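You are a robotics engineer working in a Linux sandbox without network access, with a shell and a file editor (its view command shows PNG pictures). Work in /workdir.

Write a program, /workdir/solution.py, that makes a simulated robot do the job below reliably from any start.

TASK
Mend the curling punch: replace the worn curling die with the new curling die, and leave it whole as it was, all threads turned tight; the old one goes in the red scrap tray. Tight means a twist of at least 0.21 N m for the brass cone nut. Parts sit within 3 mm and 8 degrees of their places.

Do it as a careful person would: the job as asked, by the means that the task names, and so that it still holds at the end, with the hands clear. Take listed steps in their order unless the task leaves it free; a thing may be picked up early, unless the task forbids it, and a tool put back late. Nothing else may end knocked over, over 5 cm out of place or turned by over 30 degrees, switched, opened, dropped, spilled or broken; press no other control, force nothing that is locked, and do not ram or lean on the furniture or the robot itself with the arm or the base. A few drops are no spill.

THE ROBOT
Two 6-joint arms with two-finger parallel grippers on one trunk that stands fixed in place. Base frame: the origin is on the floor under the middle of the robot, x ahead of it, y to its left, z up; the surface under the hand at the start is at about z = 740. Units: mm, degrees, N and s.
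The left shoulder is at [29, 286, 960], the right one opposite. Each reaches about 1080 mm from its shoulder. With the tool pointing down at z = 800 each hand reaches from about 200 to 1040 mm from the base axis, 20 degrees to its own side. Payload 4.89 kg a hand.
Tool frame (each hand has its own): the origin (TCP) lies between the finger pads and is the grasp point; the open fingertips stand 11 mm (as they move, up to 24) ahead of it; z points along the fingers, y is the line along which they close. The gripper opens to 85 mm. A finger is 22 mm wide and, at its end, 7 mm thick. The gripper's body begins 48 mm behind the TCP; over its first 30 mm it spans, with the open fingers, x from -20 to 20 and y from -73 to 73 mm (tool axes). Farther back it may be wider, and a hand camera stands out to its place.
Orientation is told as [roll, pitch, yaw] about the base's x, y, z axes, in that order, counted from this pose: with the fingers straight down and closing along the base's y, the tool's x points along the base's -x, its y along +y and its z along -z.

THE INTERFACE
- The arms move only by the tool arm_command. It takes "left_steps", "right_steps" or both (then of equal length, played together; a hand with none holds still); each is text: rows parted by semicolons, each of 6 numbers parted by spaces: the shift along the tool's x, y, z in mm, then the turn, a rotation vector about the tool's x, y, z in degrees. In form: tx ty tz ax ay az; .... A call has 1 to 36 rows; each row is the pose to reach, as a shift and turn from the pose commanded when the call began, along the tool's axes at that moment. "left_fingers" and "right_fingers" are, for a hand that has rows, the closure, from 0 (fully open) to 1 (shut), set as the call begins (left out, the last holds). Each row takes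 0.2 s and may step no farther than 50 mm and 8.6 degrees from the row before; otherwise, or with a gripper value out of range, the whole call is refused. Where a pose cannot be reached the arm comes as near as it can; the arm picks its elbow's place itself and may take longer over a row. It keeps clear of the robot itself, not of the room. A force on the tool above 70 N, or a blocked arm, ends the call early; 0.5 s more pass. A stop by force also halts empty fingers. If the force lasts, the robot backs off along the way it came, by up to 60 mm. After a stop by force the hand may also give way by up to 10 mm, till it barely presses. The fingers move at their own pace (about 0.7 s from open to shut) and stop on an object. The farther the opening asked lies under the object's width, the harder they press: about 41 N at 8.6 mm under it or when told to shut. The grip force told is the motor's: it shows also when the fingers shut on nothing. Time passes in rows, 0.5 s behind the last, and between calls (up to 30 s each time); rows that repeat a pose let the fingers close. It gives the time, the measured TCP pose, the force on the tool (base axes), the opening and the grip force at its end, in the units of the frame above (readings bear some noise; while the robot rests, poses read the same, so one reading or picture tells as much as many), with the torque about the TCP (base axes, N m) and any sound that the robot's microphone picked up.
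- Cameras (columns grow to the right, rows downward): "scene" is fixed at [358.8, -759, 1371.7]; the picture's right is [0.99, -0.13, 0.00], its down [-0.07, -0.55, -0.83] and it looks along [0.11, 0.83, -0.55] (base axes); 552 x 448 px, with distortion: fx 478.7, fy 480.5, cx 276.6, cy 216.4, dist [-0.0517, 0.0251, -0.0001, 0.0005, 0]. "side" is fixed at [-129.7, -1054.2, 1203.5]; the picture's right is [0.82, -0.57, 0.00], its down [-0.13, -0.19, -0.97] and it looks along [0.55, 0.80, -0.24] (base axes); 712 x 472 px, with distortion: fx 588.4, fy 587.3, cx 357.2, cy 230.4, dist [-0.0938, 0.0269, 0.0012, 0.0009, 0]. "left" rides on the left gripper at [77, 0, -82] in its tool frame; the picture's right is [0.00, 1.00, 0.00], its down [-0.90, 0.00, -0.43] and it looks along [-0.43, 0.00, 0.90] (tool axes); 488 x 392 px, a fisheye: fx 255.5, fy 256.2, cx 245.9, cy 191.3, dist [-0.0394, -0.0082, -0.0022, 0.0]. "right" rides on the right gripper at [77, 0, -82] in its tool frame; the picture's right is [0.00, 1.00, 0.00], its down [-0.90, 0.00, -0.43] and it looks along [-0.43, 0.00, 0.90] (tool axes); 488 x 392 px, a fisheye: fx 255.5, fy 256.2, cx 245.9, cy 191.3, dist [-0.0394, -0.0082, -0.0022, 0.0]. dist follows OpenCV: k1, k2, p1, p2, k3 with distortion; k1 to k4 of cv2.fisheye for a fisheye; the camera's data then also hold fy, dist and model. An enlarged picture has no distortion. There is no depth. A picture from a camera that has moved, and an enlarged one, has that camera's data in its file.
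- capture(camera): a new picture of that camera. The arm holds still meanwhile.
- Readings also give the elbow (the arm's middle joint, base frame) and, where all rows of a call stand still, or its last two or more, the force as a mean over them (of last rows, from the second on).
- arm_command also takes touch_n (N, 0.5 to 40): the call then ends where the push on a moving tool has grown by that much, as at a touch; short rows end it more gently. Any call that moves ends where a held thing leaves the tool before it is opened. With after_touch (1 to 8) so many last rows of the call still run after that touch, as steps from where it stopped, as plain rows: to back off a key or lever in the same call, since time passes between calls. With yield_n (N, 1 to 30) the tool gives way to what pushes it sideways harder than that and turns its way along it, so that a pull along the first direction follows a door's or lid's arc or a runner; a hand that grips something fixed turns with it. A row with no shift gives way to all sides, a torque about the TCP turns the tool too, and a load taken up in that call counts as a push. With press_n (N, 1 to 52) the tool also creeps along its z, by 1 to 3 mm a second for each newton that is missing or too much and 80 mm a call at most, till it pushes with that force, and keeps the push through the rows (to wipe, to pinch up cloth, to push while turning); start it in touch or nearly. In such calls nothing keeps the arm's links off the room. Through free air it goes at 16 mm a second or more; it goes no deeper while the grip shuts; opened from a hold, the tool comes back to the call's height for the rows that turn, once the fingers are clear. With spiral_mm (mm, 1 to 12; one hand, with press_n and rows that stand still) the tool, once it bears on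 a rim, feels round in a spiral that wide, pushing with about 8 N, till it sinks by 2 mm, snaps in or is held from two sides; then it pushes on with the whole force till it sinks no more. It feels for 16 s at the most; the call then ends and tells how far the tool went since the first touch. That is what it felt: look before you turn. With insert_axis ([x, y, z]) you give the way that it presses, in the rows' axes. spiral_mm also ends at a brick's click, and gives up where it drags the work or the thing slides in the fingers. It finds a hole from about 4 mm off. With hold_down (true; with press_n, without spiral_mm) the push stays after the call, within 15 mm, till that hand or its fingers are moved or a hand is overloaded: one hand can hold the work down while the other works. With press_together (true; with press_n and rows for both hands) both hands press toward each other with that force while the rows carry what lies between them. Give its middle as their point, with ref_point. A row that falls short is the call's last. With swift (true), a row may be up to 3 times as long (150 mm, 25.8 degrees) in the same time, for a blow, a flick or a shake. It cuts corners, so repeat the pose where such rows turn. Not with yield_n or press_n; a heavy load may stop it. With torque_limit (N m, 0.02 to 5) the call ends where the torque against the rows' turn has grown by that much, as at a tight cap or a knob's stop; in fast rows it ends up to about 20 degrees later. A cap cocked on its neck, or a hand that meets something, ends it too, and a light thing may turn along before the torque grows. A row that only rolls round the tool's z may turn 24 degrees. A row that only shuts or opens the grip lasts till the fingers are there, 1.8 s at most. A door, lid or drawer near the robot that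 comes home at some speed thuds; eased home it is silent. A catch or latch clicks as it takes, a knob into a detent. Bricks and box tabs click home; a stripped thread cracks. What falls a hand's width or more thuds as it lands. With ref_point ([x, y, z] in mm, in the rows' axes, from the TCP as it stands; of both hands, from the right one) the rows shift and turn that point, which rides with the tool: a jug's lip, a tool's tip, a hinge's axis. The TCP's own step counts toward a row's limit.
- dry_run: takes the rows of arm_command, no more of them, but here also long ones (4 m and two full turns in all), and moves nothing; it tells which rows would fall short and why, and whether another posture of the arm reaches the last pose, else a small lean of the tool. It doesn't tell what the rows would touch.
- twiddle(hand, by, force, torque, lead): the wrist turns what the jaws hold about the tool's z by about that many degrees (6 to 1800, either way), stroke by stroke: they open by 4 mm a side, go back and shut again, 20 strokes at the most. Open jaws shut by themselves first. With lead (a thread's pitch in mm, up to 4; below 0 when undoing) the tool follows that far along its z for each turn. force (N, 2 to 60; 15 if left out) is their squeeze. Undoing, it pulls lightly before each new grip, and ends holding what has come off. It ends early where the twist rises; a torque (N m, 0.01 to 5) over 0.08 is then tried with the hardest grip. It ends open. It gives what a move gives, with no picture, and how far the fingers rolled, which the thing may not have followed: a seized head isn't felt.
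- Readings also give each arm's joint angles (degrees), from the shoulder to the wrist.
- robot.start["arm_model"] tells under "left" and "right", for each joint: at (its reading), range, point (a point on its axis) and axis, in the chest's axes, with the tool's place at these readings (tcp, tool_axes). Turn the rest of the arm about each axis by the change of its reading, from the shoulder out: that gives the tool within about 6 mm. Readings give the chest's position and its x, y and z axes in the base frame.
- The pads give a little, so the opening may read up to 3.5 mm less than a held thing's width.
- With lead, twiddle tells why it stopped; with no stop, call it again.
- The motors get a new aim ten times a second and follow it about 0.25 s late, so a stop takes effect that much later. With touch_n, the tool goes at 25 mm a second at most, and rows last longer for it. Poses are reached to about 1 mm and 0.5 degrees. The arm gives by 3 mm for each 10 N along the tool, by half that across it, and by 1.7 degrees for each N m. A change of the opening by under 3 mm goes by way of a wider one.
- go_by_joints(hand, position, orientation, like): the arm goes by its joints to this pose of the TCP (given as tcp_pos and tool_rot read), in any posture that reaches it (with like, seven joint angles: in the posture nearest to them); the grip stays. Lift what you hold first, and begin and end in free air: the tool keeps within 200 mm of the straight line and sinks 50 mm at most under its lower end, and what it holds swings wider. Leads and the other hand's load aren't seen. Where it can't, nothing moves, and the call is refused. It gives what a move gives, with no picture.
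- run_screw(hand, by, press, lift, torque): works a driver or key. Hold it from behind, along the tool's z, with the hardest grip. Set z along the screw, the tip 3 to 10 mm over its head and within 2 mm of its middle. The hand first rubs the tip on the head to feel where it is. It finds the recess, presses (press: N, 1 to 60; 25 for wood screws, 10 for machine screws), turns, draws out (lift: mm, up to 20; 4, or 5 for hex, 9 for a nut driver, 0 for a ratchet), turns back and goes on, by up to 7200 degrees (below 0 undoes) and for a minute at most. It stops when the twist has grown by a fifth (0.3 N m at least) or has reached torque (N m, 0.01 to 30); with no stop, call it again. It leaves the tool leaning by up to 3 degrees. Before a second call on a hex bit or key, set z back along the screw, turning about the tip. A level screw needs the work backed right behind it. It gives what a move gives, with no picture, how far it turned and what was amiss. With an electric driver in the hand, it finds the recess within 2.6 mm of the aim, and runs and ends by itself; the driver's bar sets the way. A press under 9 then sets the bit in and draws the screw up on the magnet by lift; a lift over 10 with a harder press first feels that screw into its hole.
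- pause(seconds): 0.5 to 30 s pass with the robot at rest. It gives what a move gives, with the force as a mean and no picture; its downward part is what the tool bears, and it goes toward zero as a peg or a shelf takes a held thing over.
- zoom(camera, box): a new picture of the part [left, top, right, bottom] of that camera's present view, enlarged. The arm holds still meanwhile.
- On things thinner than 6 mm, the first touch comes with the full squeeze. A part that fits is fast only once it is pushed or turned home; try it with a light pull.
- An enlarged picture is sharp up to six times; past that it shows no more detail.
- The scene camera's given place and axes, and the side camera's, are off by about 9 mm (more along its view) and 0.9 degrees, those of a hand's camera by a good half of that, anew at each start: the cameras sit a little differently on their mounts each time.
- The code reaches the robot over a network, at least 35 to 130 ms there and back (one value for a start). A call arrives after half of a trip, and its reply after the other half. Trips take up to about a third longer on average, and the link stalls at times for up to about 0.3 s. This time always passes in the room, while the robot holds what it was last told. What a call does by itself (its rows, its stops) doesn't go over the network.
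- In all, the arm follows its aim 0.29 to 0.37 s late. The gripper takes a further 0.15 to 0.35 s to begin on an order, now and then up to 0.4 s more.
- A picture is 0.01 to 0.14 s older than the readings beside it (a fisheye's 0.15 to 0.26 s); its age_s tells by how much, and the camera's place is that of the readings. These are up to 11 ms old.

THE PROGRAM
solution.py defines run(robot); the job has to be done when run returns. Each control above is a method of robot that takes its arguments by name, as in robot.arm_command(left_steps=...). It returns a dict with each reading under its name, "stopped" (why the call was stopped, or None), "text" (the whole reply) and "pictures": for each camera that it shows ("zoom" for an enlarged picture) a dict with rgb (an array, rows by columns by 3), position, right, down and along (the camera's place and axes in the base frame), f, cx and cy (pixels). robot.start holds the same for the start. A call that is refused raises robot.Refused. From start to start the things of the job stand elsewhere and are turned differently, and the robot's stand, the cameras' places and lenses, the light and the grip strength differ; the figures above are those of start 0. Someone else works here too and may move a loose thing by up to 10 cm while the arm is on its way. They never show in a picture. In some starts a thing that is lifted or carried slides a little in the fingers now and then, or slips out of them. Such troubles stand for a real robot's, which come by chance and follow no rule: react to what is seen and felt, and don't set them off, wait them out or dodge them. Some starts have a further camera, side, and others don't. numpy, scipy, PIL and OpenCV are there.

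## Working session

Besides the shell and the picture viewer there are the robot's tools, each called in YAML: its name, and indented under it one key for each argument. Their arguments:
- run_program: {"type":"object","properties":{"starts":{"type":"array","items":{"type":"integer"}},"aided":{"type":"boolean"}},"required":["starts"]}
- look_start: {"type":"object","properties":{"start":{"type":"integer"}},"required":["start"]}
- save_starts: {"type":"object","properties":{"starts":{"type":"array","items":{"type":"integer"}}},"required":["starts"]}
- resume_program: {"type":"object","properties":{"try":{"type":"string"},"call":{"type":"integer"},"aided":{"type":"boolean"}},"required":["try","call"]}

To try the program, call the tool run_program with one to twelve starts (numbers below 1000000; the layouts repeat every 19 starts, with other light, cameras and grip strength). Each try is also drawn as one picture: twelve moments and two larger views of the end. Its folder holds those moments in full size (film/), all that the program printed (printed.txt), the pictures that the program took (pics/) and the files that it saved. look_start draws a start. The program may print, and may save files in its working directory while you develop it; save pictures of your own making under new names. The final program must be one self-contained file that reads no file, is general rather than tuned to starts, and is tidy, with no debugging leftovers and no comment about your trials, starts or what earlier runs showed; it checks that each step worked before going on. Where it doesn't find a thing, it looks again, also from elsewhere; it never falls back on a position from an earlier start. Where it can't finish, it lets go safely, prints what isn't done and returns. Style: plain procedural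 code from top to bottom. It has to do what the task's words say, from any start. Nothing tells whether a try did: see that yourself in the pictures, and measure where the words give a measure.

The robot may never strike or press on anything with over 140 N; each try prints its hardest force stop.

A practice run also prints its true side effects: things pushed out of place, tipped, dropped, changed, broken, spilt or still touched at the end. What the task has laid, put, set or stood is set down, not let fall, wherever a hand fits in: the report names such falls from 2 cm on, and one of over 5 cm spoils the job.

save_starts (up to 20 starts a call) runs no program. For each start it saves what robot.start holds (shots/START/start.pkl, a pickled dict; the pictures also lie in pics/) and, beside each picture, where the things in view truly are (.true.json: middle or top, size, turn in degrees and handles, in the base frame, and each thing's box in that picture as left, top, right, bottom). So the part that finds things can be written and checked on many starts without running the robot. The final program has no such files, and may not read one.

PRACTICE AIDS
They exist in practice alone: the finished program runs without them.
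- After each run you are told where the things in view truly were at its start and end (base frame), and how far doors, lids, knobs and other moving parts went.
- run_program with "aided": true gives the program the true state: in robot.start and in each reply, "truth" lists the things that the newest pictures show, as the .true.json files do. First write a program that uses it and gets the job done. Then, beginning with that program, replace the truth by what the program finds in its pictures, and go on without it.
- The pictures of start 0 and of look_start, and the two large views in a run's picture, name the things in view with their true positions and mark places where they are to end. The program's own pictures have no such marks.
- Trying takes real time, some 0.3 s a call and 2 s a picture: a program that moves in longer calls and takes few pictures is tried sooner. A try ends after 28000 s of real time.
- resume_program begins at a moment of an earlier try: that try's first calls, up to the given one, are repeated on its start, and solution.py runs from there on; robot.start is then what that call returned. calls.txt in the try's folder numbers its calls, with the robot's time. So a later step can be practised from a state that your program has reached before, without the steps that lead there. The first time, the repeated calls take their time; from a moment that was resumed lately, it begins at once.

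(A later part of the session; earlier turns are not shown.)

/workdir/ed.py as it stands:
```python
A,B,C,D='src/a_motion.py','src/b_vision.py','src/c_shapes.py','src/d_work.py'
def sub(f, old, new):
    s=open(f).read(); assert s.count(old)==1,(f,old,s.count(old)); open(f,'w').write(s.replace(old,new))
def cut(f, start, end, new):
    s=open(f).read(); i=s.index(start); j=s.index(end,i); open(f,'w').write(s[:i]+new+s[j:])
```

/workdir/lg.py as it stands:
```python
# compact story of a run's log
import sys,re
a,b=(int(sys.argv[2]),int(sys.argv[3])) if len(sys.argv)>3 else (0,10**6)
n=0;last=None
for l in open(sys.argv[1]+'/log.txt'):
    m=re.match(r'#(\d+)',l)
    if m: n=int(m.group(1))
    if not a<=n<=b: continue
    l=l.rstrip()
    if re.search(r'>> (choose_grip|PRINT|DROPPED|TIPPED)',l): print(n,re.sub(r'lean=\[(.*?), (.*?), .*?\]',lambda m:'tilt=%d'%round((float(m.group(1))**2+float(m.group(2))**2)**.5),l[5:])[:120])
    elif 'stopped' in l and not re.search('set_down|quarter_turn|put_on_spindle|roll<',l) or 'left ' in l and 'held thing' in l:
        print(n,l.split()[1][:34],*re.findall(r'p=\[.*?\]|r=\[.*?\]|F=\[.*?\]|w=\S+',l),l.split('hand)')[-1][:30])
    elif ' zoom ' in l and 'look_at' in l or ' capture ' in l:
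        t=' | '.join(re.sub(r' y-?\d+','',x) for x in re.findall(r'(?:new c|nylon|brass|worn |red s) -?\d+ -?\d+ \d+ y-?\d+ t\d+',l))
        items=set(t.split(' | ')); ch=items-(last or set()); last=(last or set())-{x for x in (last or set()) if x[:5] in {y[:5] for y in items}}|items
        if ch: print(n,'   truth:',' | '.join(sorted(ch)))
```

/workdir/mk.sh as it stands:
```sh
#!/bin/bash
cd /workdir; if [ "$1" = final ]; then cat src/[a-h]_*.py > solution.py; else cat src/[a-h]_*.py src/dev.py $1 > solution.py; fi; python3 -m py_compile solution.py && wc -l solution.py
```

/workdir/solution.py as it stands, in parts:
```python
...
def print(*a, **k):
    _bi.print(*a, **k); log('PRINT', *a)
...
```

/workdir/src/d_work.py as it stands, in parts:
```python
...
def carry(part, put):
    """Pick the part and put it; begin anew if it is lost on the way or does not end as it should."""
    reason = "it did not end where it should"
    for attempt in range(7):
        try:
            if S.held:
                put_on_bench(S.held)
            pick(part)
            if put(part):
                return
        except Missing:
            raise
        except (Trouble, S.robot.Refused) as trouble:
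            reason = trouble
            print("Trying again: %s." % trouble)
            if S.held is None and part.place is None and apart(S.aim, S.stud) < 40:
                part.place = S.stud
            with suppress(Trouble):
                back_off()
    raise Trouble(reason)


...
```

```bash
cd /workdir && python3 lg.py runs/024_start48; python3 lg.py runs/024_start31
```

```text
6    truth: brass 385 -90 861 t0 | new c 352 67 748 t0 | nylon 385 -90 835 t0 | red s 374 -198 751 t0 | worn  385 -90 810 t0
100    truth: brass 429 14 912 t0
108    truth: brass 429 15 749 t0
115  choose_grip pilot cone yaw=0.00 tilt=0 opening=58.00 cost=0.00
122    truth: nylon 417 138 915 t2
130    truth: nylon 417 138 757 t0
137  choose_grip worn die yaw=0.00 tilt=0 opening=72.00 cost=0.00
144    truth: worn  391 -183 914 t0
154    truth: worn  375 -197 752 t0
168  choose_grip new die yaw=0.00 tilt=0 opening=72.00 cost=0.01
186    truth: new c 385 -90 810 t0
193  choose_grip pilot cone yaw=45.00 tilt=0 opening=58.00 cost=0.02
197    truth: nylon 383 203 757 t0
210  choose_grip pilot cone yaw=75.00 tilt=0 opening=58.00 cost=0.25
227    truth: nylon 385 -90 835 t0
234  choose_grip brass cone nut yaw=15.00 tilt=0 opening=45.00 cost=0.01
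242 move<lift<take<pick p=[429.3, 15.6, 870.9] r=[0.1, -0.1, 15.1] F=[-0.9, -0.5, 0.3] w=0.0 : the held thing left the tool
242  PRINT Trying again: the brass cone nut slipped out of the fingers.
249    truth: brass 424 14 749 t0
253  choose_grip brass cone nut yaw=15.00 tilt=0 opening=45.00 cost=0.06
261 move<lift<take<pick p=[424.0, 14.4, 910.1] r=[0.1, -0.2, 15.0] F=[0.5, 0.6, 0.8] w=0.0 : the held thing left the tool
261  PRINT Trying again: the brass cone nut slipped out of the fingers.
268    truth: brass 423 3 749 t0
272  choose_grip brass cone nut yaw=30.00 tilt=0 opening=45.00 cost=0.98
280 move<lift<take<pick p=[423.2, 3.2, 876.3] r=[0.1, 0.0, 30.0] F=[0.0, -0.1, -0.3] w=0.0 : the held thing left the tool
280  PRINT Trying again: the brass cone nut slipped out of the fingers.
287    truth: brass 425 2 749 t0
291  choose_grip brass cone nut yaw=-75.00 tilt=0 opening=45.00 cost=1.50
299 move<lift<take<pick p=[425.7, 2.7, 896.6] r=[0.0, -0.1, -74.9] F=[0.7, 0.3, 0.0] w=0.0 : the held thing left the tool
299  PRINT Trying again: the brass cone nut slipped out of the fingers.
306    truth: brass 436 -33 756 t90
310  choose_grip brass cone nut yaw=-89.70 tilt=12 opening=46.38 cost=8.23
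321 move<travel<put_at<stand_up p=[380.8, 15.0, 929.0] r=[-6.2, -7.2, 9.5] F=[0.3, -0.9, 0.1] w=0.0 : the held thing left the tool
321  PRINT Trying again: the brass cone nut slipped out of the fingers.
327    truth: brass 474 -38 749 t0
331  choose_grip brass cone nut yaw=-15.00 tilt=0 opening=45.00 cost=0.01
350    truth: brass 385 -90 868 t0
423    truth: brass 385 -90 861 t0
423  PRINT The punch is mended; the nut bore a twist of 0.35 N m.
423  PRINT robot time 799.7 real 1048
6    truth: brass 485 -90 861 t0 | new c 408 -23 748 t0 | nylon 485 -90 835 t0 | red s 528 -214 751 t0 | worn  485 -90 810 t0
100    truth: brass 497 43 912 t0
108    truth: brass 496 42 749 t0
116  choose_grip pilot cone yaw=0.00 tilt=0 opening=58.00 cost=0.00
123    truth: nylon 438 103 922 t0
125 move<bring<set_down<put_at p=[436.8, 102.4, 825.8] r=[-0.2, 0.3, 0.1] F=[1.1, 0.7, 0.3] w=0.2 : the held thing left the tool
125  PRINT Trying again: the pilot cone slipped out of the fingers.
132    truth: nylon 435 106 757 t0
139  choose_grip pilot cone yaw=-90.00 tilt=0 opening=58.00 cost=0.02
150    truth: nylon 565 -2 923 t0
158    truth: nylon 565 -2 757 t0
165  choose_grip worn die yaw=0.00 tilt=0 opening=72.00 cost=0.00
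172    truth: worn  551 -228 916 t0
182    truth: worn  528 -216 752 t0
196  choose_grip new die yaw=-0.00 tilt=0 opening=72.00 cost=0.01
214    truth: new c 485 -90 810 t0
221  choose_grip pilot cone yaw=-0.00 tilt=0 opening=58.00 cost=0.01
245    truth: nylon 485 -90 835 t0
252  choose_grip brass cone nut yaw=0.00 tilt=0 opening=45.01 cost=0.01
260  PRINT Trying again: the brass cone nut slipped out of the fingers.
265    truth: brass 505 34 756 t90
269  choose_grip brass cone nut yaw=-38.56 tilt=0 opening=45.00 cost=0.64
277 move<lift<take<pick p=[505.5, 33.8, 900.9] r=[0.0, -0.1, -38.9] F=[0.4, -0.3, 0.8] w=0.0 : the held thing left the tool
277  PRINT Trying again: the brass cone nut slipped out of the fingers.
284    truth: brass 491 51 749 t0
288  choose_grip brass cone nut yaw=30.00 tilt=0 opening=45.00 cost=0.00
307    truth: brass 485 -90 868 t0
382    truth: brass 485 -90 861 t0
382  PRINT The punch is mended; the nut bore a twist of 0.38 N m.
382  PRINT robot time 714.6 real 877
```

```bash
cd /workdir && grep -E "^#(24[0-2]|259|26[01]|27[89]|280|29[7-9]|31[7-9]|32[01]|33[6-9]) " runs/024_start48/log.txt | sed -E 's/ T=.* w=/ w=/' | cut -c1-200; echo; for d in runs/0{18,21,23,24}_*; do echo $d grips $(grep -c "set_opening<grip<" $d/log.txt) slips $(grep -c "PRINT.*slipped" $d/log.txt) force $(grep "set_opening<grip<" $d/log.txt | head -1 | grep -o "g=[0-9.]*"); done
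```

```text
#240 move<reach_for<take<pick t=443.2 p=[428.1, 15.5, 766.0] r=[0.0, 0.1, 15.1] F=[0.2, 0.8, 0.9] w=44.3 g=0.2 
#241 set_opening<grip<reach_for<take t=444.5 p=[428.1, 15.4, 766.1] r=[0.0, 0.1, 15.1] F=[-0.1, 0.2, 0.5] w=30.8 g=41.0 
#242 move<lift<take<pick t=446.6 p=[429.3, 15.6, 870.9] r=[0.1, -0.1, 15.1] F=[-0.9, -0.5, 0.3] w=0.0 g=33.2 stopped in row 8 (right hand): the held thing left the tool
#259 move<reach_for<take<pick t=475.9 p=[424.2, 14.1, 766.4] r=[0.0, 0.3, 15.0] F=[-0.4, -0.1, -0.4] w=44.4 g=0.1 
#260 set_opening<grip<reach_for<take t=477.9 p=[424.2, 14.0, 766.4] r=[0.0, 0.0, 15.0] F=[0.0, -0.4, 1.0] w=30.4 g=40.7 
#261 move<lift<take<pick t=480.3 p=[424.0, 14.4, 910.1] r=[0.1, -0.2, 15.0] F=[0.5, 0.6, 0.8] w=0.0 g=32.8 stopped in row 10 (right hand): the held thing left the tool
#278 move<reach_for<take<pick t=509.7 p=[422.3, 3.4, 766.3] r=[0.1, 0.0, 30.0] F=[0.6, -0.3, 0.0] w=44.2 g=0.0 
#279 set_opening<grip<reach_for<take t=511.8 p=[422.3, 3.5, 766.5] r=[0.1, 0.0, 30.0] F=[0.1, 0.1, 0.1] w=30.6 g=40.3 
#280 move<lift<take<pick t=514.0 p=[423.2, 3.2, 876.3] r=[0.1, 0.0, 30.0] F=[0.0, -0.1, -0.3] w=0.0 g=31.5 stopped in row 8 (right hand): the held thing left the tool
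#297 move<reach_for<take<pick t=545.2 p=[425.0, 2.1, 765.8] r=[0.0, -0.1, -74.9] F=[-0.5, -0.6, -0.1] w=44.8 g=0.0 
#298 set_opening<grip<reach_for<take t=546.7 p=[425.0, 2.2, 765.8] r=[0.0, -0.1, -74.9] F=[-0.2, -0.4, 0.7] w=30.3 g=41.0 
#299 move<lift<take<pick t=549.1 p=[425.7, 2.7, 896.6] r=[0.0, -0.1, -74.9] F=[0.7, 0.3, 0.0] w=0.0 g=32.8 stopped in row 9 (right hand): the held thing left the tool
#317 set_opening<grip<reach_for<take t=604.9 p=[435.1, -30.9, 769.1] r=[0.1, -12.3, -89.9] F=[0.3, 0.2, 0.7] w=32.7 g=40.5 
#318 move<lift<take<pick t=607.6 p=[436.5, -30.8, 929.7] r=[0.0, -12.3, -89.9] F=[-0.6, 0.6, -0.5] w=32.7 g=40.8 
#319 dry within_reach<turning_places<stand_up<pick right hand would fall short: row 4, 5, 6, 7, 8, 9, 10 (row 4: joint 6 at its end (1 is at the shoulder); short by 2.0 mm and 48.0 
#320 dry within_reach<turning_places<stand_up<pick every row is in reach
#321 move<travel<put_at<stand_up t=616.4 p=[380.8, 15.0, 929.0] r=[-6.2, -7.2, 9.5] F=[0.3, -0.9, 0.1] w=0.0 g=32.6 stopped in row 16 (right hand): the held thing left the tool
#336 move<reach_for<take<pick t=642.6 p=[474.4, -37.4, 810.9] r=[0.0, 0.2, -15.1] F=[1.1, -1.1, 0.1] w=44.4 g=0.0 
#337 move<reach_for<take<pick t=645.1 p=[473.9, -37.2, 766.0] r=[0.0, 0.3, -15.1] F=[0.1, -1.0, -0.4] w=44.4 g=0.1 
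#338 set_opening<grip<reach_for<take t=646.6 p=[473.9, -37.3, 766.1] r=[-0.1, 0.1, -15.1] F=[-0.4, 0.0, -0.2] w=30.5 g=41.1 
#339 move<lift<take<pick t=649.3 p=[473.4, -37.1, 930.5] r=[-0.1, 0.0, -15.1] F=[-0.6, -0.1, -0.4] w=30.5 g=40.9 

runs/018_start31 grips 10 slips 1 force g=44.3
runs/018_start32 grips 5 slips 0 force g=38.5
runs/018_start33 grips 5 slips 0 force g=35.8
runs/018_start34 grips 3 slips 0 force g=33.8
runs/018_start35 grips 7 slips 2 force g=43.5
runs/018_start36 grips 5 slips 0 force g=30.8
runs/018_start37 grips 5 slips 0 force g=35.4
runs/018_start38 grips 5 slips 0 force g=37.2
runs/021_start31 grips 1 slips 1 force g=44.8
runs/021_start34 grips 5 slips 0 force g=34.1
runs/021_start39 grips 5 slips 0 force g=41.0
runs/021_start40 grips 5 slips 0 force g=33.2
runs/021_start41 grips 5 slips 0 force g=33.3
runs/021_start42 grips 5 slips 0 force g=39.4
runs/021_start43 grips 7 slips 2 force g=36.8
runs/021_start44 grips 5 slips 0 force g=38.3
runs/023_start20 grips 19 slips 0 force g=36.1
runs/023_start21 grips 14 slips 3 force g=38.5
runs/023_start22 grips 17 slips 3 force g=37.2
runs/023_start24 grips 12 slips 0 force g=30.5
runs/024_start31 grips 8 slips 3 force g=44.3
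runs/024_start45 grips 5 slips 0 force g=35.5
runs/024_start46 grips 5 slips 0 force g=34.6
runs/024_start47 grips 5 slips 0 force g=36.2
runs/024_start48 grips 10 slips 5 force g=41.0
runs/024_start49 grips 5 slips 0 force g=33.2
runs/024_start50 grips 5 slips 0 force g=32.3
runs/024_start51 grips 5 slips 0 force g=38.5
```

```bash
cd /workdir && python3 - <<'E'
from ed import *
sub(D,'for attempt in range(7):','for attempt in range(12):')
E
./mk.sh final; awk 'length>120{print FILENAME": "FNR": "length}' src/[a-h]_*.py; python3 - <<'E'
import ast,re
s=open('/workdir/solution.py').read(); t=ast.parse(s)
names=[n.name for n in t.body if isinstance(n,(ast.FunctionDef,ast.ClassDef))]
for n in t.body:
    if isinstance(n,ast.Assign):
        for x in ast.walk(n.targets[0]):
            if isinstance(x,ast.Name): names.append(x.id)
    if isinstance(n,(ast.Import,ast.ImportFrom)): names+= [a.asname or a.name for a in n.names]
print([n for n in names if len(re.findall(r'\b%s\b'%n,s))<2], len(names)-len(set(names)))
for f in [n for n in ast.walk(t) if isinstance(n,ast.FunctionDef)]:
    used={x.id for x in ast.walk(f) if isinstance(x,ast.Name) and isinstance(x.ctx,ast.Load)}
    st={x.id for x in ast.walk(f) if isinstance(x,ast.Name) and isinstance(x.ctx,ast.Store)}|{a.arg for a in f.args.args}
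    if st-used-{'_'}: print(f.name,st-used-{'_'})
    sh=st&set(names)
    if sh: print('shadow',f.name,sh)
E
sed -n 1,330p src/d_work.py
```

```text
1364 solution.py
[] 0
shadow move {'line'}
shadow hand_camera {'carry'}
put_in_tray {'attempt'}
pick {'attempt'}
unscrew_nut {'stroke'}
carry {'attempt'}


# ---------------------------------------------------------------- getting about

LOOKOUT, TRAVEL, HOVER = 390.0, 190.0, 70.0
ANY_YAW = np.arange(-180, 180, 15)


def clear_height(start, end):
    """How high the hand must go to pass over all that stands between these places."""
    if S.bench.heights is None:
        return LOOKOUT
    near = apart(S.bench.points[..., None, :], np.linspace(start[:2], end[:2], 12)).min(-1) < 95
    return max(TRAVEL, S.bench.heights[near].max(initial=0) + 45)


def in_reach_over(place, height):
    return at_height(place, min(height, ceiling(place)))


def travel(place, yaw, height=TRAVEL, opening=None):
    """Go up clear of all that stands on the way, across, and down to this height over the place."""
    if apart(place, S.aim) > 20:
        level = max(height, clear_height(S.aim, place))
        if S.aim[2] < in_reach_over(S.aim, level)[2] - 3:
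            move(in_reach_over(S.aim, level))
        if level > height:
            move(in_reach_over(place, level), yaw, opening=opening)
    move(in_reach_over(place, height), yaw, opening=opening)


def hand_points(*corners):
    return [[x * ahead, y * side, z] for ahead in (-1, 0, 1) for side in (-1, 1) for x, y, z in corners]


def crowding(place, axes, opening, ignore=0.0):
    """How cramped the hand and wrist are among the things on the bench: 0 with room to spare, about 20 with none."""
    tips = hand_points((11, opening / 2 + 7, 22), (11, opening / 2 - 4, 22))
    body = hand_points((13, opening / 2 + 22, -8), (20, 73, -35), (20, 50, -35), (20, 16, -48), (27, 27, -78),
                       (38, 8, -78), (38, 38, -130)) + [[x, y, -62] for x in (55, 80, 100) for y in (-22, 0, 22)]
    wrist = place - WRIST_UP * axes[:, 2]
    aside = turned(middle_yaw(wrist) * UP)[:, 1]
    back = np.cross(aside, axes[:, 2])
    back = WRIST_BACK * back / np.linalg.norm(back)
    joints = wrist + np.array([0 * back, back, back + arm_side() * WRIST_ASIDE * aside])
    heights, distance, total = S.bench.heights, apart(S.bench.points, place), 0.0
    near = (heights > 0) & (distance < 160) & (S.bench.known | (distance > ignore))
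    tips, body = place + tips @ axes.T, place + body @ axes.T
    for points, radius, cells, margin, worst in ((tips, 0, near, 16, 6), (tips, 1, near & S.bench.known, 6, 16),
                                                 (body, 0, near, 20, 20), (joints, 58, heights > 60, 20, 20)):
        gaps = apart(points[:, None], S.bench.points[cells]) - radius
        gap = gaps[S.table + heights[cells] + 6 > points[:, 2:] - radius].min(initial=margin)
        total += worst * (1 - gap / margin) ** 2
    return total


def usable_yaws(place, yaws):
    """Those of these yaws that the last joint allows at this place."""
    middle = middle_yaw(place)
    return [middle + turn for turn in wrapped(np.asarray(yaws) - middle) if abs(turn) <= 150]


def stance(axis):
    """The nearest way for a part to rest: upright, upside down or on its side."""
    level = axis * ([0, 0, 1] if abs(axis[2]) > 0.6 else [1, 1, 0])
    return level / np.linalg.norm(level)


def square_lean(yaw):
    """The lean of the hand, within bounds, that makes the held part stand square."""
    axis = tool_axes(yaw) @ S.hold.axes[:, 2] if S.held else UP
    lean = np.degrees(np.cross(axis, stance(axis)))
    return lean * 20 / max(20, np.linalg.norm(lean))


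def clear_yaw(place, opening, yaws=ANY_YAW, ignore=0.0):
    """Of these yaws, a near one that leaves the hand most room low over this place, and how cramped it is."""
    options = [(yaw, crowding(at_height(place, 24), tool_axes(yaw, square_lean(yaw)), opening, ignore))
               for yaw in usable_yaws(place, yaws)]
    return min(options, key=lambda option: 40 * option[1] + abs(option[0] - S.yaw))


def choose_hand(place):
    """Work with the hand on this side and draw the other away."""
    hand, other = ("left", "right") if place[1] > -30 else ("right", "left")
    if hand != S.hand:
        take_hand(other)
        move(in_reach_over(S.aim, LOOKOUT))
        move(at_height([450, 520 * arm_side()], LOOKOUT), 0)
        take_hand(hand)
        move(in_reach_over(S.aim, LOOKOUT), opening=FULL_OPENING)


# ---------------------------------------------------------------- finding things

def punch_places():
    """Likely places of the punch: by the first pictures, then by looking along the bench."""
    yield from punch_guesses([as_view(picture) for picture in S.robot.start["pictures"].values()], [600, 0], 500)
    for place in ([480, 0], [480, 300], [480, -300], [750, 150], [750, -150]):
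        choose_hand(place)
        travel(place, 0, LOOKOUT)
        yield from punch_guesses([wide_view()], place, 300)[:1]


def measure_stud():
    """Place the stud and the hand's camera by views from several sides; tells whether enough of them agree."""
    views, pixels, middle = [], [], middle_yaw(S.stud)

    def misfit(values):
        off = [(project(view, values[6:], values[:6]) - pixel) / view.scale / 0.1 for view, pixel in zip(views, pixels)]
        return np.r_[np.ravel(off), values[:3] / 4, values[3:6] / 0.5, (values[8] - S.table - STUD_TIP) / 4]

    for yaw, lean, offset in ((-middle, 0, [0, 0, 260]), (0, 0, [0, 0, 130]), (0, 20, [0, 0, 50]), (0, -20, [0, 0, 50]),
                              (70, 0, [25, -75, 50]), (0, 0, [85, 0, 50]), (-70, 0, [25, 75, 50]), (0, 0, [0, 0, 35])):
        if not views and offset[2] < 100:
            return False
        move(S.stud, middle + yaw, turned(middle * UP) @ [lean, 0, 0], pivot=offset, step=25)
        view = close_view(S.stud - 15 * UP, 45)
        tip = find_stud(view, S.stud, 18)
        if tip is not None:
            views.append(view)
            pixels.append(project(view, tip))
            result = least_squares(misfit, np.r_[S.mount, S.stud])
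            S.mount, S.stud = result.x[:6], result.x[6:]
    return len(views) >= 6 and np.abs(result.fun[:-7]).max() < 8


def find_punch():
    for guess in punch_places():
        choose_hand(guess)
        if ceiling(guess) < LOOKOUT:
            continue
        S.mount = np.zeros(6)
        travel(guess, 0, LOOKOUT)
        for foot in punch_guesses([wide_view()], guess, 70)[:1]:
            S.stud = at_height(foot, STUD_TIP)
            if measure_stud():
                S.table = S.stud[2] - STUD_TIP
                NUT.place = CONE.place = WORN.place = S.stud
                return
    raise Trouble("the punch was not found")


def lookouts():
    """Wide views of the bench round the punch, each from another side; they keep the map up to date."""
    for shift, yaw in (([0, 0], 0), ([110, 60], 0), ([-40, 170], -40), ([-40, -170], 40), ([-80, 0], 0)):
        if ceiling(S.stud[:2] + shift) > LOOKOUT - 50:
            travel(S.stud[:2] + shift, yaw, LOOKOUT)
            view = wide_view()
            S.tray = find_tray(view) or S.tray
            map_bench(view)
            yield view


def survey():
    return next(lookouts())


def part_places(part):
    """Where the part may be: where it was last, then what the wide views show, and last on the spindle."""
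    if part.place is not None:
        yield part.place
    for view in lookouts():
        for guess in part_guesses(view, part):
            if ceiling(guess) > TRAVEL - 40 and (height_at(guess) < 100 or apart(guess, S.stud) < 66):
                yield guess
    yield S.stud


def on_punch(place):
    return apart(place, S.stud) < 10


def in_tray(place):
    return from_tray_middle(place) < 40


def look_at(part, guess, reach):
    """Look for the part, any way up, within reach of the guess; tells whether it is there."""
    if on_punch(guess):
        floors, reach, searches = part.floors, 4, [(0,), (10,)]
    else:
        floors = [TRAY_FLOOR] if in_tray(guess) else [0, PLATE] if apart(guess, S.stud) < 65 else [0]
        searches = [(0, 180), (97 if part is CONE else 90,), (12, 25, 40, 60, 78, 106, 122, 140, 155, 168)]
    view = close_view(at_height(guess, np.mean(floors) + part.half), np.hypot(part.radius, part.half) + reach + 4)
    if colours(view)[part.colour].sum() / view.scale ** 2 < 1.5 * part.radius * part.half:
        return False
    poses = []
    for tilts in searches:
        poses.append(fit_resting(view, part, guess, floors, reach, tilts))
        if poses[-1].match > 0.8:
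            break
    best = max(poses, key=lambda pose: pose.match)
    if best.match > 0.58:
        part.pose, part.place = best, best.middle
    return best.match > 0.58


# ---------------------------------------------------------------- taking and setting down

def note_hold(part):
    """The fingers have shut on the part as it was last seen, and have turned it square to their pads."""
    place, axes = tool_pose()
    S.held, S.width, part.place = part, float(reading("grip_width")), None
    turn = axes.T @ part.pose.axes
    if S.width < 2 * part.half + 2 or abs(turn[1, 2]) > 0.8:
        turn = turned([np.copysign(90, -turn[1, 2]), 0, 0])
    else:
        square = turn[:, 2] * [1, 0, 1]
        turn = turned(np.degrees(np.cross(turn[:, 2], square / np.linalg.norm(square)))) @ turn
    S.hold = SimpleNamespace(middle=(part.pose.middle - place) @ axes * [1, 0, 1], axes=turn)


def least_width(part):
    """Between fingers that shut on the part as it rests: one on its side may be taken end to end."""
    return 2 * (part.radius if abs(part.pose.axes[2, 2]) > 0.6 else part.half)


def grip(part):
    """Shut the fingers; tells whether they have the part."""
    if least_width(part) - 7 < set_opening(0) < 2 * part.radius + 3:
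        note_hold(part)
    return S.held is not None


def release(opening):
    """Let go, and note how the part is left."""
    place, axes = tool_pose()
    part, S.held = S.held, None
    part.place = place + axes @ S.hold.middle
    part.pose = SimpleNamespace(middle=part.place, axes=axes @ S.hold.axes)
    set_opening(opening)


def lift():
    """Raise the hand as it leans; on the spindle, with a feel for anything that sticks."""
    lean = turn_between(tool_axes(S.yaw), S.axes)
    if S.aim[2] > S.table + TRAVEL - 3:
        return
    if apart(S.aim, S.stud) > 25:
        move(in_reach_over(S.aim, TRAVEL), lean=lean, step=20)
    elif move(at_height(S.aim, TRAVEL), lean=lean, step=5, touch=20):
        raise Trouble("the hand is caught on the spindle")


def grip_place(part, way):
    """Where the TCP takes the part, so that the shut fingertips just clear what the part rests on."""
    along = way.axes[:, 2]
    back = fingertip(least_width(part)) + 2.5 - rest_height(part, part.pose.axes[:, 2])
    return part.place - back * along + 11 * np.hypot(*along[:2]) * UP


def way_to_grip(part, yaw, tilt):
    """A grip and its cost: best is straight down and square across the part, then end to end."""
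    lean = tilt_lean(yaw, tilt)
    axes = tool_axes(yaw, lean)
    skew = np.arcsin(min(abs(part.pose.axes[:, 2] @ axes[:, 1]), 1))
    width = sum(rest_height(part, [np.cos(skew), 0, side * np.sin(skew)]) for side in (-1, 1))
    cost = min(20 * skew, 7 + 20 * (np.pi / 2 - skew)) + abs(tilt) / 5 + abs(yaw - S.yaw) / 60
    return SimpleNamespace(yaw=yaw, lean=lean, axes=axes, opening=width + 14, cost=cost)


def choose_grip(part, failed):
    """The plainest grip that has room, is within reach and has not failed before; None if there is none."""
    if on_punch(part.place):
        return way_to_grip(part, S.yaw, 0)
    axis = part.pose.axes[:, 2]
    yaws = usable_yaws(part.place, ANY_YAW + (heading(axis) if abs(axis[2]) < 0.995 else S.yaw))
    ways = [way_to_grip(part, yaw, tilt) for yaw in yaws for tilt in (0, 12, -12, 24, -24, 35, -35)]
    for way in ways:
        way.cost += crowding(grip_place(part, way), way.axes, way.opening, ignore=part.radius + 12)
        way.cost += 8 * sum(np.linalg.norm(turn_between(way.axes, old.axes)) < 25 for old in failed)
    for way in sorted(ways, key=lambda way: way.cost):
        poses = [(grip_place(part, way) + rise * UP, way.axes) for rise in (60, 0)]
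        if way.cost < 40 and within_reach(S.aim, way.yaw, poses):
            return way
    return None


def hover_height(part):
    return max(HOVER, part.place[2] - S.table + part.radius + 34)


def reach_for(part, way):
    """Come down with a feel for anything in the way, look once more from near by, and grip."""
    move([*grip_place(part, way)[:2], S.aim[2]], way.yaw, way.lean, way.opening)
    if not on_punch(part.place):
        if move(at_height(S.aim, hover_height(part)), lean=way.lean, step=5, touch=8):
            return False
        if not look_at(part, part.place, 8):
            return False
        move([*grip_place(part, way)[:2], S.aim[2]], lean=way.lean)
    place = grip_place(part, way)
    move(place, lean=way.lean, step=5, touch=6)
    return S.aim[2] < place[2] + 9 and grip(part)


def take(part):
    """Find the part, grip it as it lies and lift it clear of everything."""
    failed = []
    for guess in part_places(part):
        yaw = 0 if on_punch(guess) else clear_yaw(guess, part.opening, ignore=part.radius + 12)[0]
        travel(guess, yaw, clear_height(guess, guess), part.opening)
        if not look_at(part, guess, 20):
            continue
        if on_punch(part.place) and part is NUT:
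            return unscrew_nut()
        way = choose_grip(part, failed)
        if way is None:
            continue
        if reach_for(part, way):
            return lift()
        failed.append(way)
        set_opening(way.opening)
        lift()
    raise Missing("the %s was not found or could not be gripped" % part.name)


def look_in_hand():
    """See how the part sits in the fingers, for it may have slid; tells whether that could be made out."""
    settle()
    check_grip()
    part, least = S.held, 0.36 if S.held is NUT else 0.48
    pose = fit_held(close_view(held_middle(), np.hypot(part.radius, part.half) + 16), part, S.hold)
    if pose.match > least:
        S.hold = pose
    return pose.match > least


def held_middle():
```

```bash
cd /workdir && wc -l src/*.py solution.py && cat mk.sh && cat src/a_motion.py
```

```text
   266 src/a_motion.py
   132 src/b_vision.py
   257 src/c_shapes.py
    18 src/collect.py
   709 src/d_work.py
    58 src/dev.py
    20 src/x_near.py
    18 src/x_reach.py
    10 src/x_resume.py
    23 src/x_tip.py
    16 src/x_twist.py
  1364 solution.py
  2891 total
#!/bin/bash
cd /workdir; if [ "$1" = final ]; then cat src/[a-h]_*.py > solution.py; else cat src/[a-h]_*.py src/dev.py $1 > solution.py; fi; python3 -m py_compile solution.py && wc -l solution.py
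"""Mend the curling punch: nut, cone and worn die off; new die, cone and nut on.

One hand does the work and its camera does the measuring. Lengths are in mm, angles in degrees.
"""
from contextlib import suppress
from itertools import islice
from types import SimpleNamespace

import cv2
import numpy as np
from scipy import ndimage
from scipy.optimize import least_squares
from scipy.spatial.transform import Rotation

UP = np.array([0.0, 0.0, 1.0])
FINGERS_DOWN = np.diag([-1.0, 1.0, -1.0])
FULL_OPENING = 85.4
ARM, WRIST_UP, WRIST_BACK, WRIST_ASIDE = 808.0, 242.0, 100.0, 127.0
S = SimpleNamespace()


class Trouble(Exception):
    """A step cannot be finished as it was begun."""


class Missing(Trouble):
    """A search of the whole bench did not get the part into the hand."""


# ---------------------------------------------------------------- moving the hand

def turned(vector):
    return Rotation.from_rotvec(vector, degrees=True).as_matrix()


def turn_between(first, second):
    return Rotation.from_matrix(second @ first.T).as_rotvec(degrees=True)


def wrapped(angle, period=360.0):
    return (angle + period / 2) % period - period / 2


def reading(name):
    return np.array(S.reply[S.hand + "_" + name], float)


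def tool_pose():
    axes = Rotation.from_euler("xyz", reading("tool_rot"), degrees=True).as_matrix()
    return reading("tcp_pos"), axes @ FINGERS_DOWN


def take_hand(hand):
    """Make this the hand that all moves refer to."""
    S.hand = hand
    S.aim, S.axes = tool_pose()
    S.yaw, S.doubt = reading("tool_rot")[2], 1.0


def from_arm_base(place):
    return np.asarray(place)[..., :2] - np.array(S.robot.start["arm_model"][S.hand]["point"][0])[:2]


def arm_side():
    return 1 if S.hand == "left" else -1


def middle_yaw(place):
    """The yaw at which the last joint is about in the middle of its range over this place."""
    x, y = from_arm_base(place)
    return np.degrees(np.arctan2(y, x) + arm_side() * np.arcsin(min(1.0, WRIST_ASIDE / np.hypot(x, y))))


def ceiling(place):
    """How high over the bench the hand reaches at this place, with its fingers down."""
    out = np.sqrt(np.maximum((from_arm_base(place) ** 2).sum(-1) - WRIST_ASIDE ** 2, 0)) - WRIST_BACK
    return S.robot.start["chest position"][2] - S.table - WRIST_UP + np.sqrt(np.maximum(ARM ** 2 - out ** 2, 0))


def body_margin(place):
    """How much nearer to the trunk or to the arm's base the hand could still come down to the bench."""
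    return np.minimum(np.asarray(place)[..., 0] - 235, np.linalg.norm(from_arm_base(place), axis=-1) - 280)


def as_text(rows):
    return "; ".join(" ".join("%.3f" % value for value in row) for row in rows)


def send(rows, opening=None, **options):
    options[S.hand + "_steps"] = as_text(rows)
    if opening is not None:
        options[S.hand + "_fingers"] = float(np.clip(1 - opening / FULL_OPENING, 0, 1))
    S.reply = S.robot.arm_command(**options)
    return S.reply["stopped"] or ("out of reach" if "out of reach" in S.reply["text"] else None)


def trust_reading():
    """Rows count from the commanded pose, which is not told: refine its estimate in free air."""
    place, axes = tool_pose()
    shift, turn = place - S.aim, turn_between(S.axes, axes)
    if np.linalg.norm(shift) > 2.5 or np.linalg.norm(turn) > 1:
        S.doubt = max(S.doubt, 2.0)
    gain = S.doubt / (S.doubt + 1)
    S.aim, S.axes = S.aim + gain * shift, turned(gain * turn) @ S.axes
    S.doubt = S.doubt * (1 - gain) + 0.002


def aim_at_reading():
    S.aim, S.axes = tool_pose()
    S.yaw += wrapped(reading("tool_rot")[2] - S.yaw)
    S.doubt = 1.0


def check_grip():
    if S.held and reading("grip_width") < S.width - 12:
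        name, S.held = S.held.name, None
        aim_at_reading()
        raise Trouble("the %s slipped out of the fingers" % name)


def tool_axes(yaw, lean=(0, 0, 0)):
    return turned(lean) @ turned(yaw * UP) @ FINGERS_DOWN


def tilt_lean(yaw, tilt):
    """The lean about the fingers' closing line; above zero it lifts the camera's side."""
    return tool_axes(yaw)[:, 1] * tilt


def fingertip(opening):
    """How far the fingertips stand ahead of the TCP."""
    return np.sqrt(57.15 ** 2 - (opening / 2 - 4.9) ** 2) - 32


def row_to(place, axes):
    return np.r_[S.axes.T @ (place - S.aim), S.axes.T @ turn_between(S.axes, axes)]


def move(place, yaw=None, lean=(0, 0, 0), opening=None, step=35.0, touch=None, pivot=(0, 0, 0)):
    """Take a point of the tool straight to a place. With touch, go evenly and tell whether something was met."""
    yaw = S.yaw if yaw is None else yaw
    start, start_axes, start_yaw = S.aim + S.axes @ pivot, S.axes, S.yaw
    shift, spin = np.array(place, float) - start, (yaw - start_yaw) * UP
    rest = turn_between(turned(spin) @ start_axes, tool_axes(yaw, lean))
    count = max(np.linalg.norm(shift) / step, (abs(spin[2]) + np.linalg.norm(rest)) / 8.2, 1.0)
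    if touch:
        shares = np.linspace(0, 1, int(np.ceil(count)) + 1)[1:]
    else:
        pace = np.r_[0.5, np.ones(int(np.ceil(max(count - 1.2, 0)))), 0.5, 0.2]
        shares = np.cumsum(pace) / pace.sum()
    per_call = 20 if abs(spin[2]) > 160 else 36
    for first in range(0, len(shares), per_call):
        batch = shares[first:first + per_call]
        turns = [turned(t * rest) @ turned(t * spin) @ start_axes for t in batch]
        poses = [(start + t * shift - axes @ pivot, axes) for t, axes in zip(batch, turns)]
        stopped = send([row_to(*pose) for pose in poses], opening, **({"touch_n": touch} if touch else {}))
        (S.aim, S.axes), S.yaw = poses[-1], start_yaw + spin[2] * batch[-1]
        if stopped and "as was asked" in stopped:
            line = shift / max(np.linalg.norm(shift), 1e-6)
            S.aim = S.aim + line * (line @ (reading("tcp_pos") - S.aim))
            check_grip()
            return True
        if stopped or np.linalg.norm(reading("tcp_pos") - S.aim) > 12:
            S.reply = S.robot.pause(seconds=1)
            aim_at_reading()
            check_grip()
            raise Trouble("a move was cut short (%s)" % (stopped or "the arm fell short"))
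        check_grip()
    if not touch:
        trust_reading()
    return False


def within_reach(place, yaw, poses):
    """Whether the arm can get to this yaw over the place, and from there through these poses."""
    approach = [(place, tool_axes(turn)) for turn in np.linspace(S.yaw, yaw, 4)]
    rows = as_text([row_to(*pose) for pose in approach + poses])
    return "every row is in reach" in S.robot.dry_run(**{S.hand + "_steps": rows})["text"]


def roll(angle, rise=0.0, pace=20.0, **options):
    """Turn about the fingers' line, anticlockwise as seen from above; tells why it stopped early."""
    count = int(np.ceil(abs(angle) / pace))
    joint = reading("joint angles")[-1]
    shares = np.r_[np.arange(1, count + 1) / count, 1]
    stopped = send([[0, 0, -rise * t, 0, 0, -angle * t] for t in shares], **options)
    if stopped:
        rough = S.yaw + reading("joint angles")[-1] - joint
        share = (rough + wrapped(reading("tool_rot")[2] - rough) - S.yaw) / angle
        angle, rise = share * angle, share * rise
    S.aim, S.axes, S.yaw = S.aim - rise * S.axes[:, 2], S.axes @ turned(-angle * UP), S.yaw + angle
    return stopped


def set_opening(width):
    send([np.zeros(6)], width)
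    return float(reading("grip_width"))


# ---------------------------------------------------------------- cameras

def as_view(picture, own=False):
    """A picture with its camera; own marks the working hand's camera, which is placed by the TCP."""
    view = SimpleNamespace(
        rgb=np.asarray(picture["rgb"]), own=own, position=np.array(picture["position"], float),
        axes=np.array([picture[k] for k in ("right", "down", "along")], float).T,
        focal=np.array([picture["f"], picture.get("fy", picture["f"])]),
        centre=np.array([picture["cx"], picture["cy"]]),
        model=picture.get("model"), dist=picture.get("dist"), known={})
    if own:
        view.tool = tool_pose()
        view.position = hand_camera().position
    return view


def hand_camera():
    """The working hand's wide view as it would be taken now, without a new picture."""
    view = as_view(S.robot.start["pictures"][S.hand])
    first_axes = Rotation.from_euler("xyz", S.robot.start[S.hand + "_tool_rot"], degrees=True).as_matrix()
    place, axes = tool_pose()
    carry = axes @ (first_axes @ FINGERS_DOWN).T
    view.position = place + carry @ (view.position - S.robot.start[S.hand + "_tcp_pos"])
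    view.axes, view.own = carry @ view.axes, True
    return view


def project(view, points, mount=None):
    """The pixels of these points; mount is the shift and turn by which the hand's camera is off."""
    position, axes = view.position, view.axes
    if view.own:
        mount = S.mount if mount is None else mount
        position, axes = position + axes @ mount[:3], axes @ turned(mount[3:])
    local = (np.asarray(points, float) - position) @ axes
    flat = local[..., :2] / np.maximum(local[..., 2:], 1e-3)
    radius = np.maximum(np.linalg.norm(flat, axis=-1, keepdims=True), 1e-9)
    if view.model == "fisheye":
        angle = np.arctan(radius)
        flat = flat / radius * angle * (1 + sum(k * angle ** (2 * i + 2) for i, k in enumerate(view.dist)))
    elif view.model:
        square = np.minimum(radius, 1.0) ** 2
        flat = flat * (1 + view.dist[0] * square + view.dist[1] * square ** 2)
    return flat * view.focal + view.centre


def settle():
    """Pictures lag behind the readings, so rest before taking one."""
    if S.reply is not S.rested:
        S.reply = S.rested = S.robot.pause(seconds=0.5)


def wide_view():
    settle()
    return as_view(S.robot.capture(camera=S.hand)["pictures"][S.hand], own=True)


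def close_view(point, radius):
    """An enlarged picture of what lies within radius of the point."""
    settle()
    camera = hand_camera()
    size = np.array(camera.rgb.shape[1::-1])
    half = np.clip(radius * camera.focal[0] / np.linalg.norm(point - camera.position), 30, 150)
    middle = np.clip(project(camera, point), half, size - half)
    box = [int(v) for v in np.r_[middle - half, middle + half]]
    view = as_view(S.robot.zoom(camera=S.hand, box=box)["pictures"]["zoom"], own=True)
    view.scale = view.focal[0] / np.linalg.norm(point - view.position)
    return view
```

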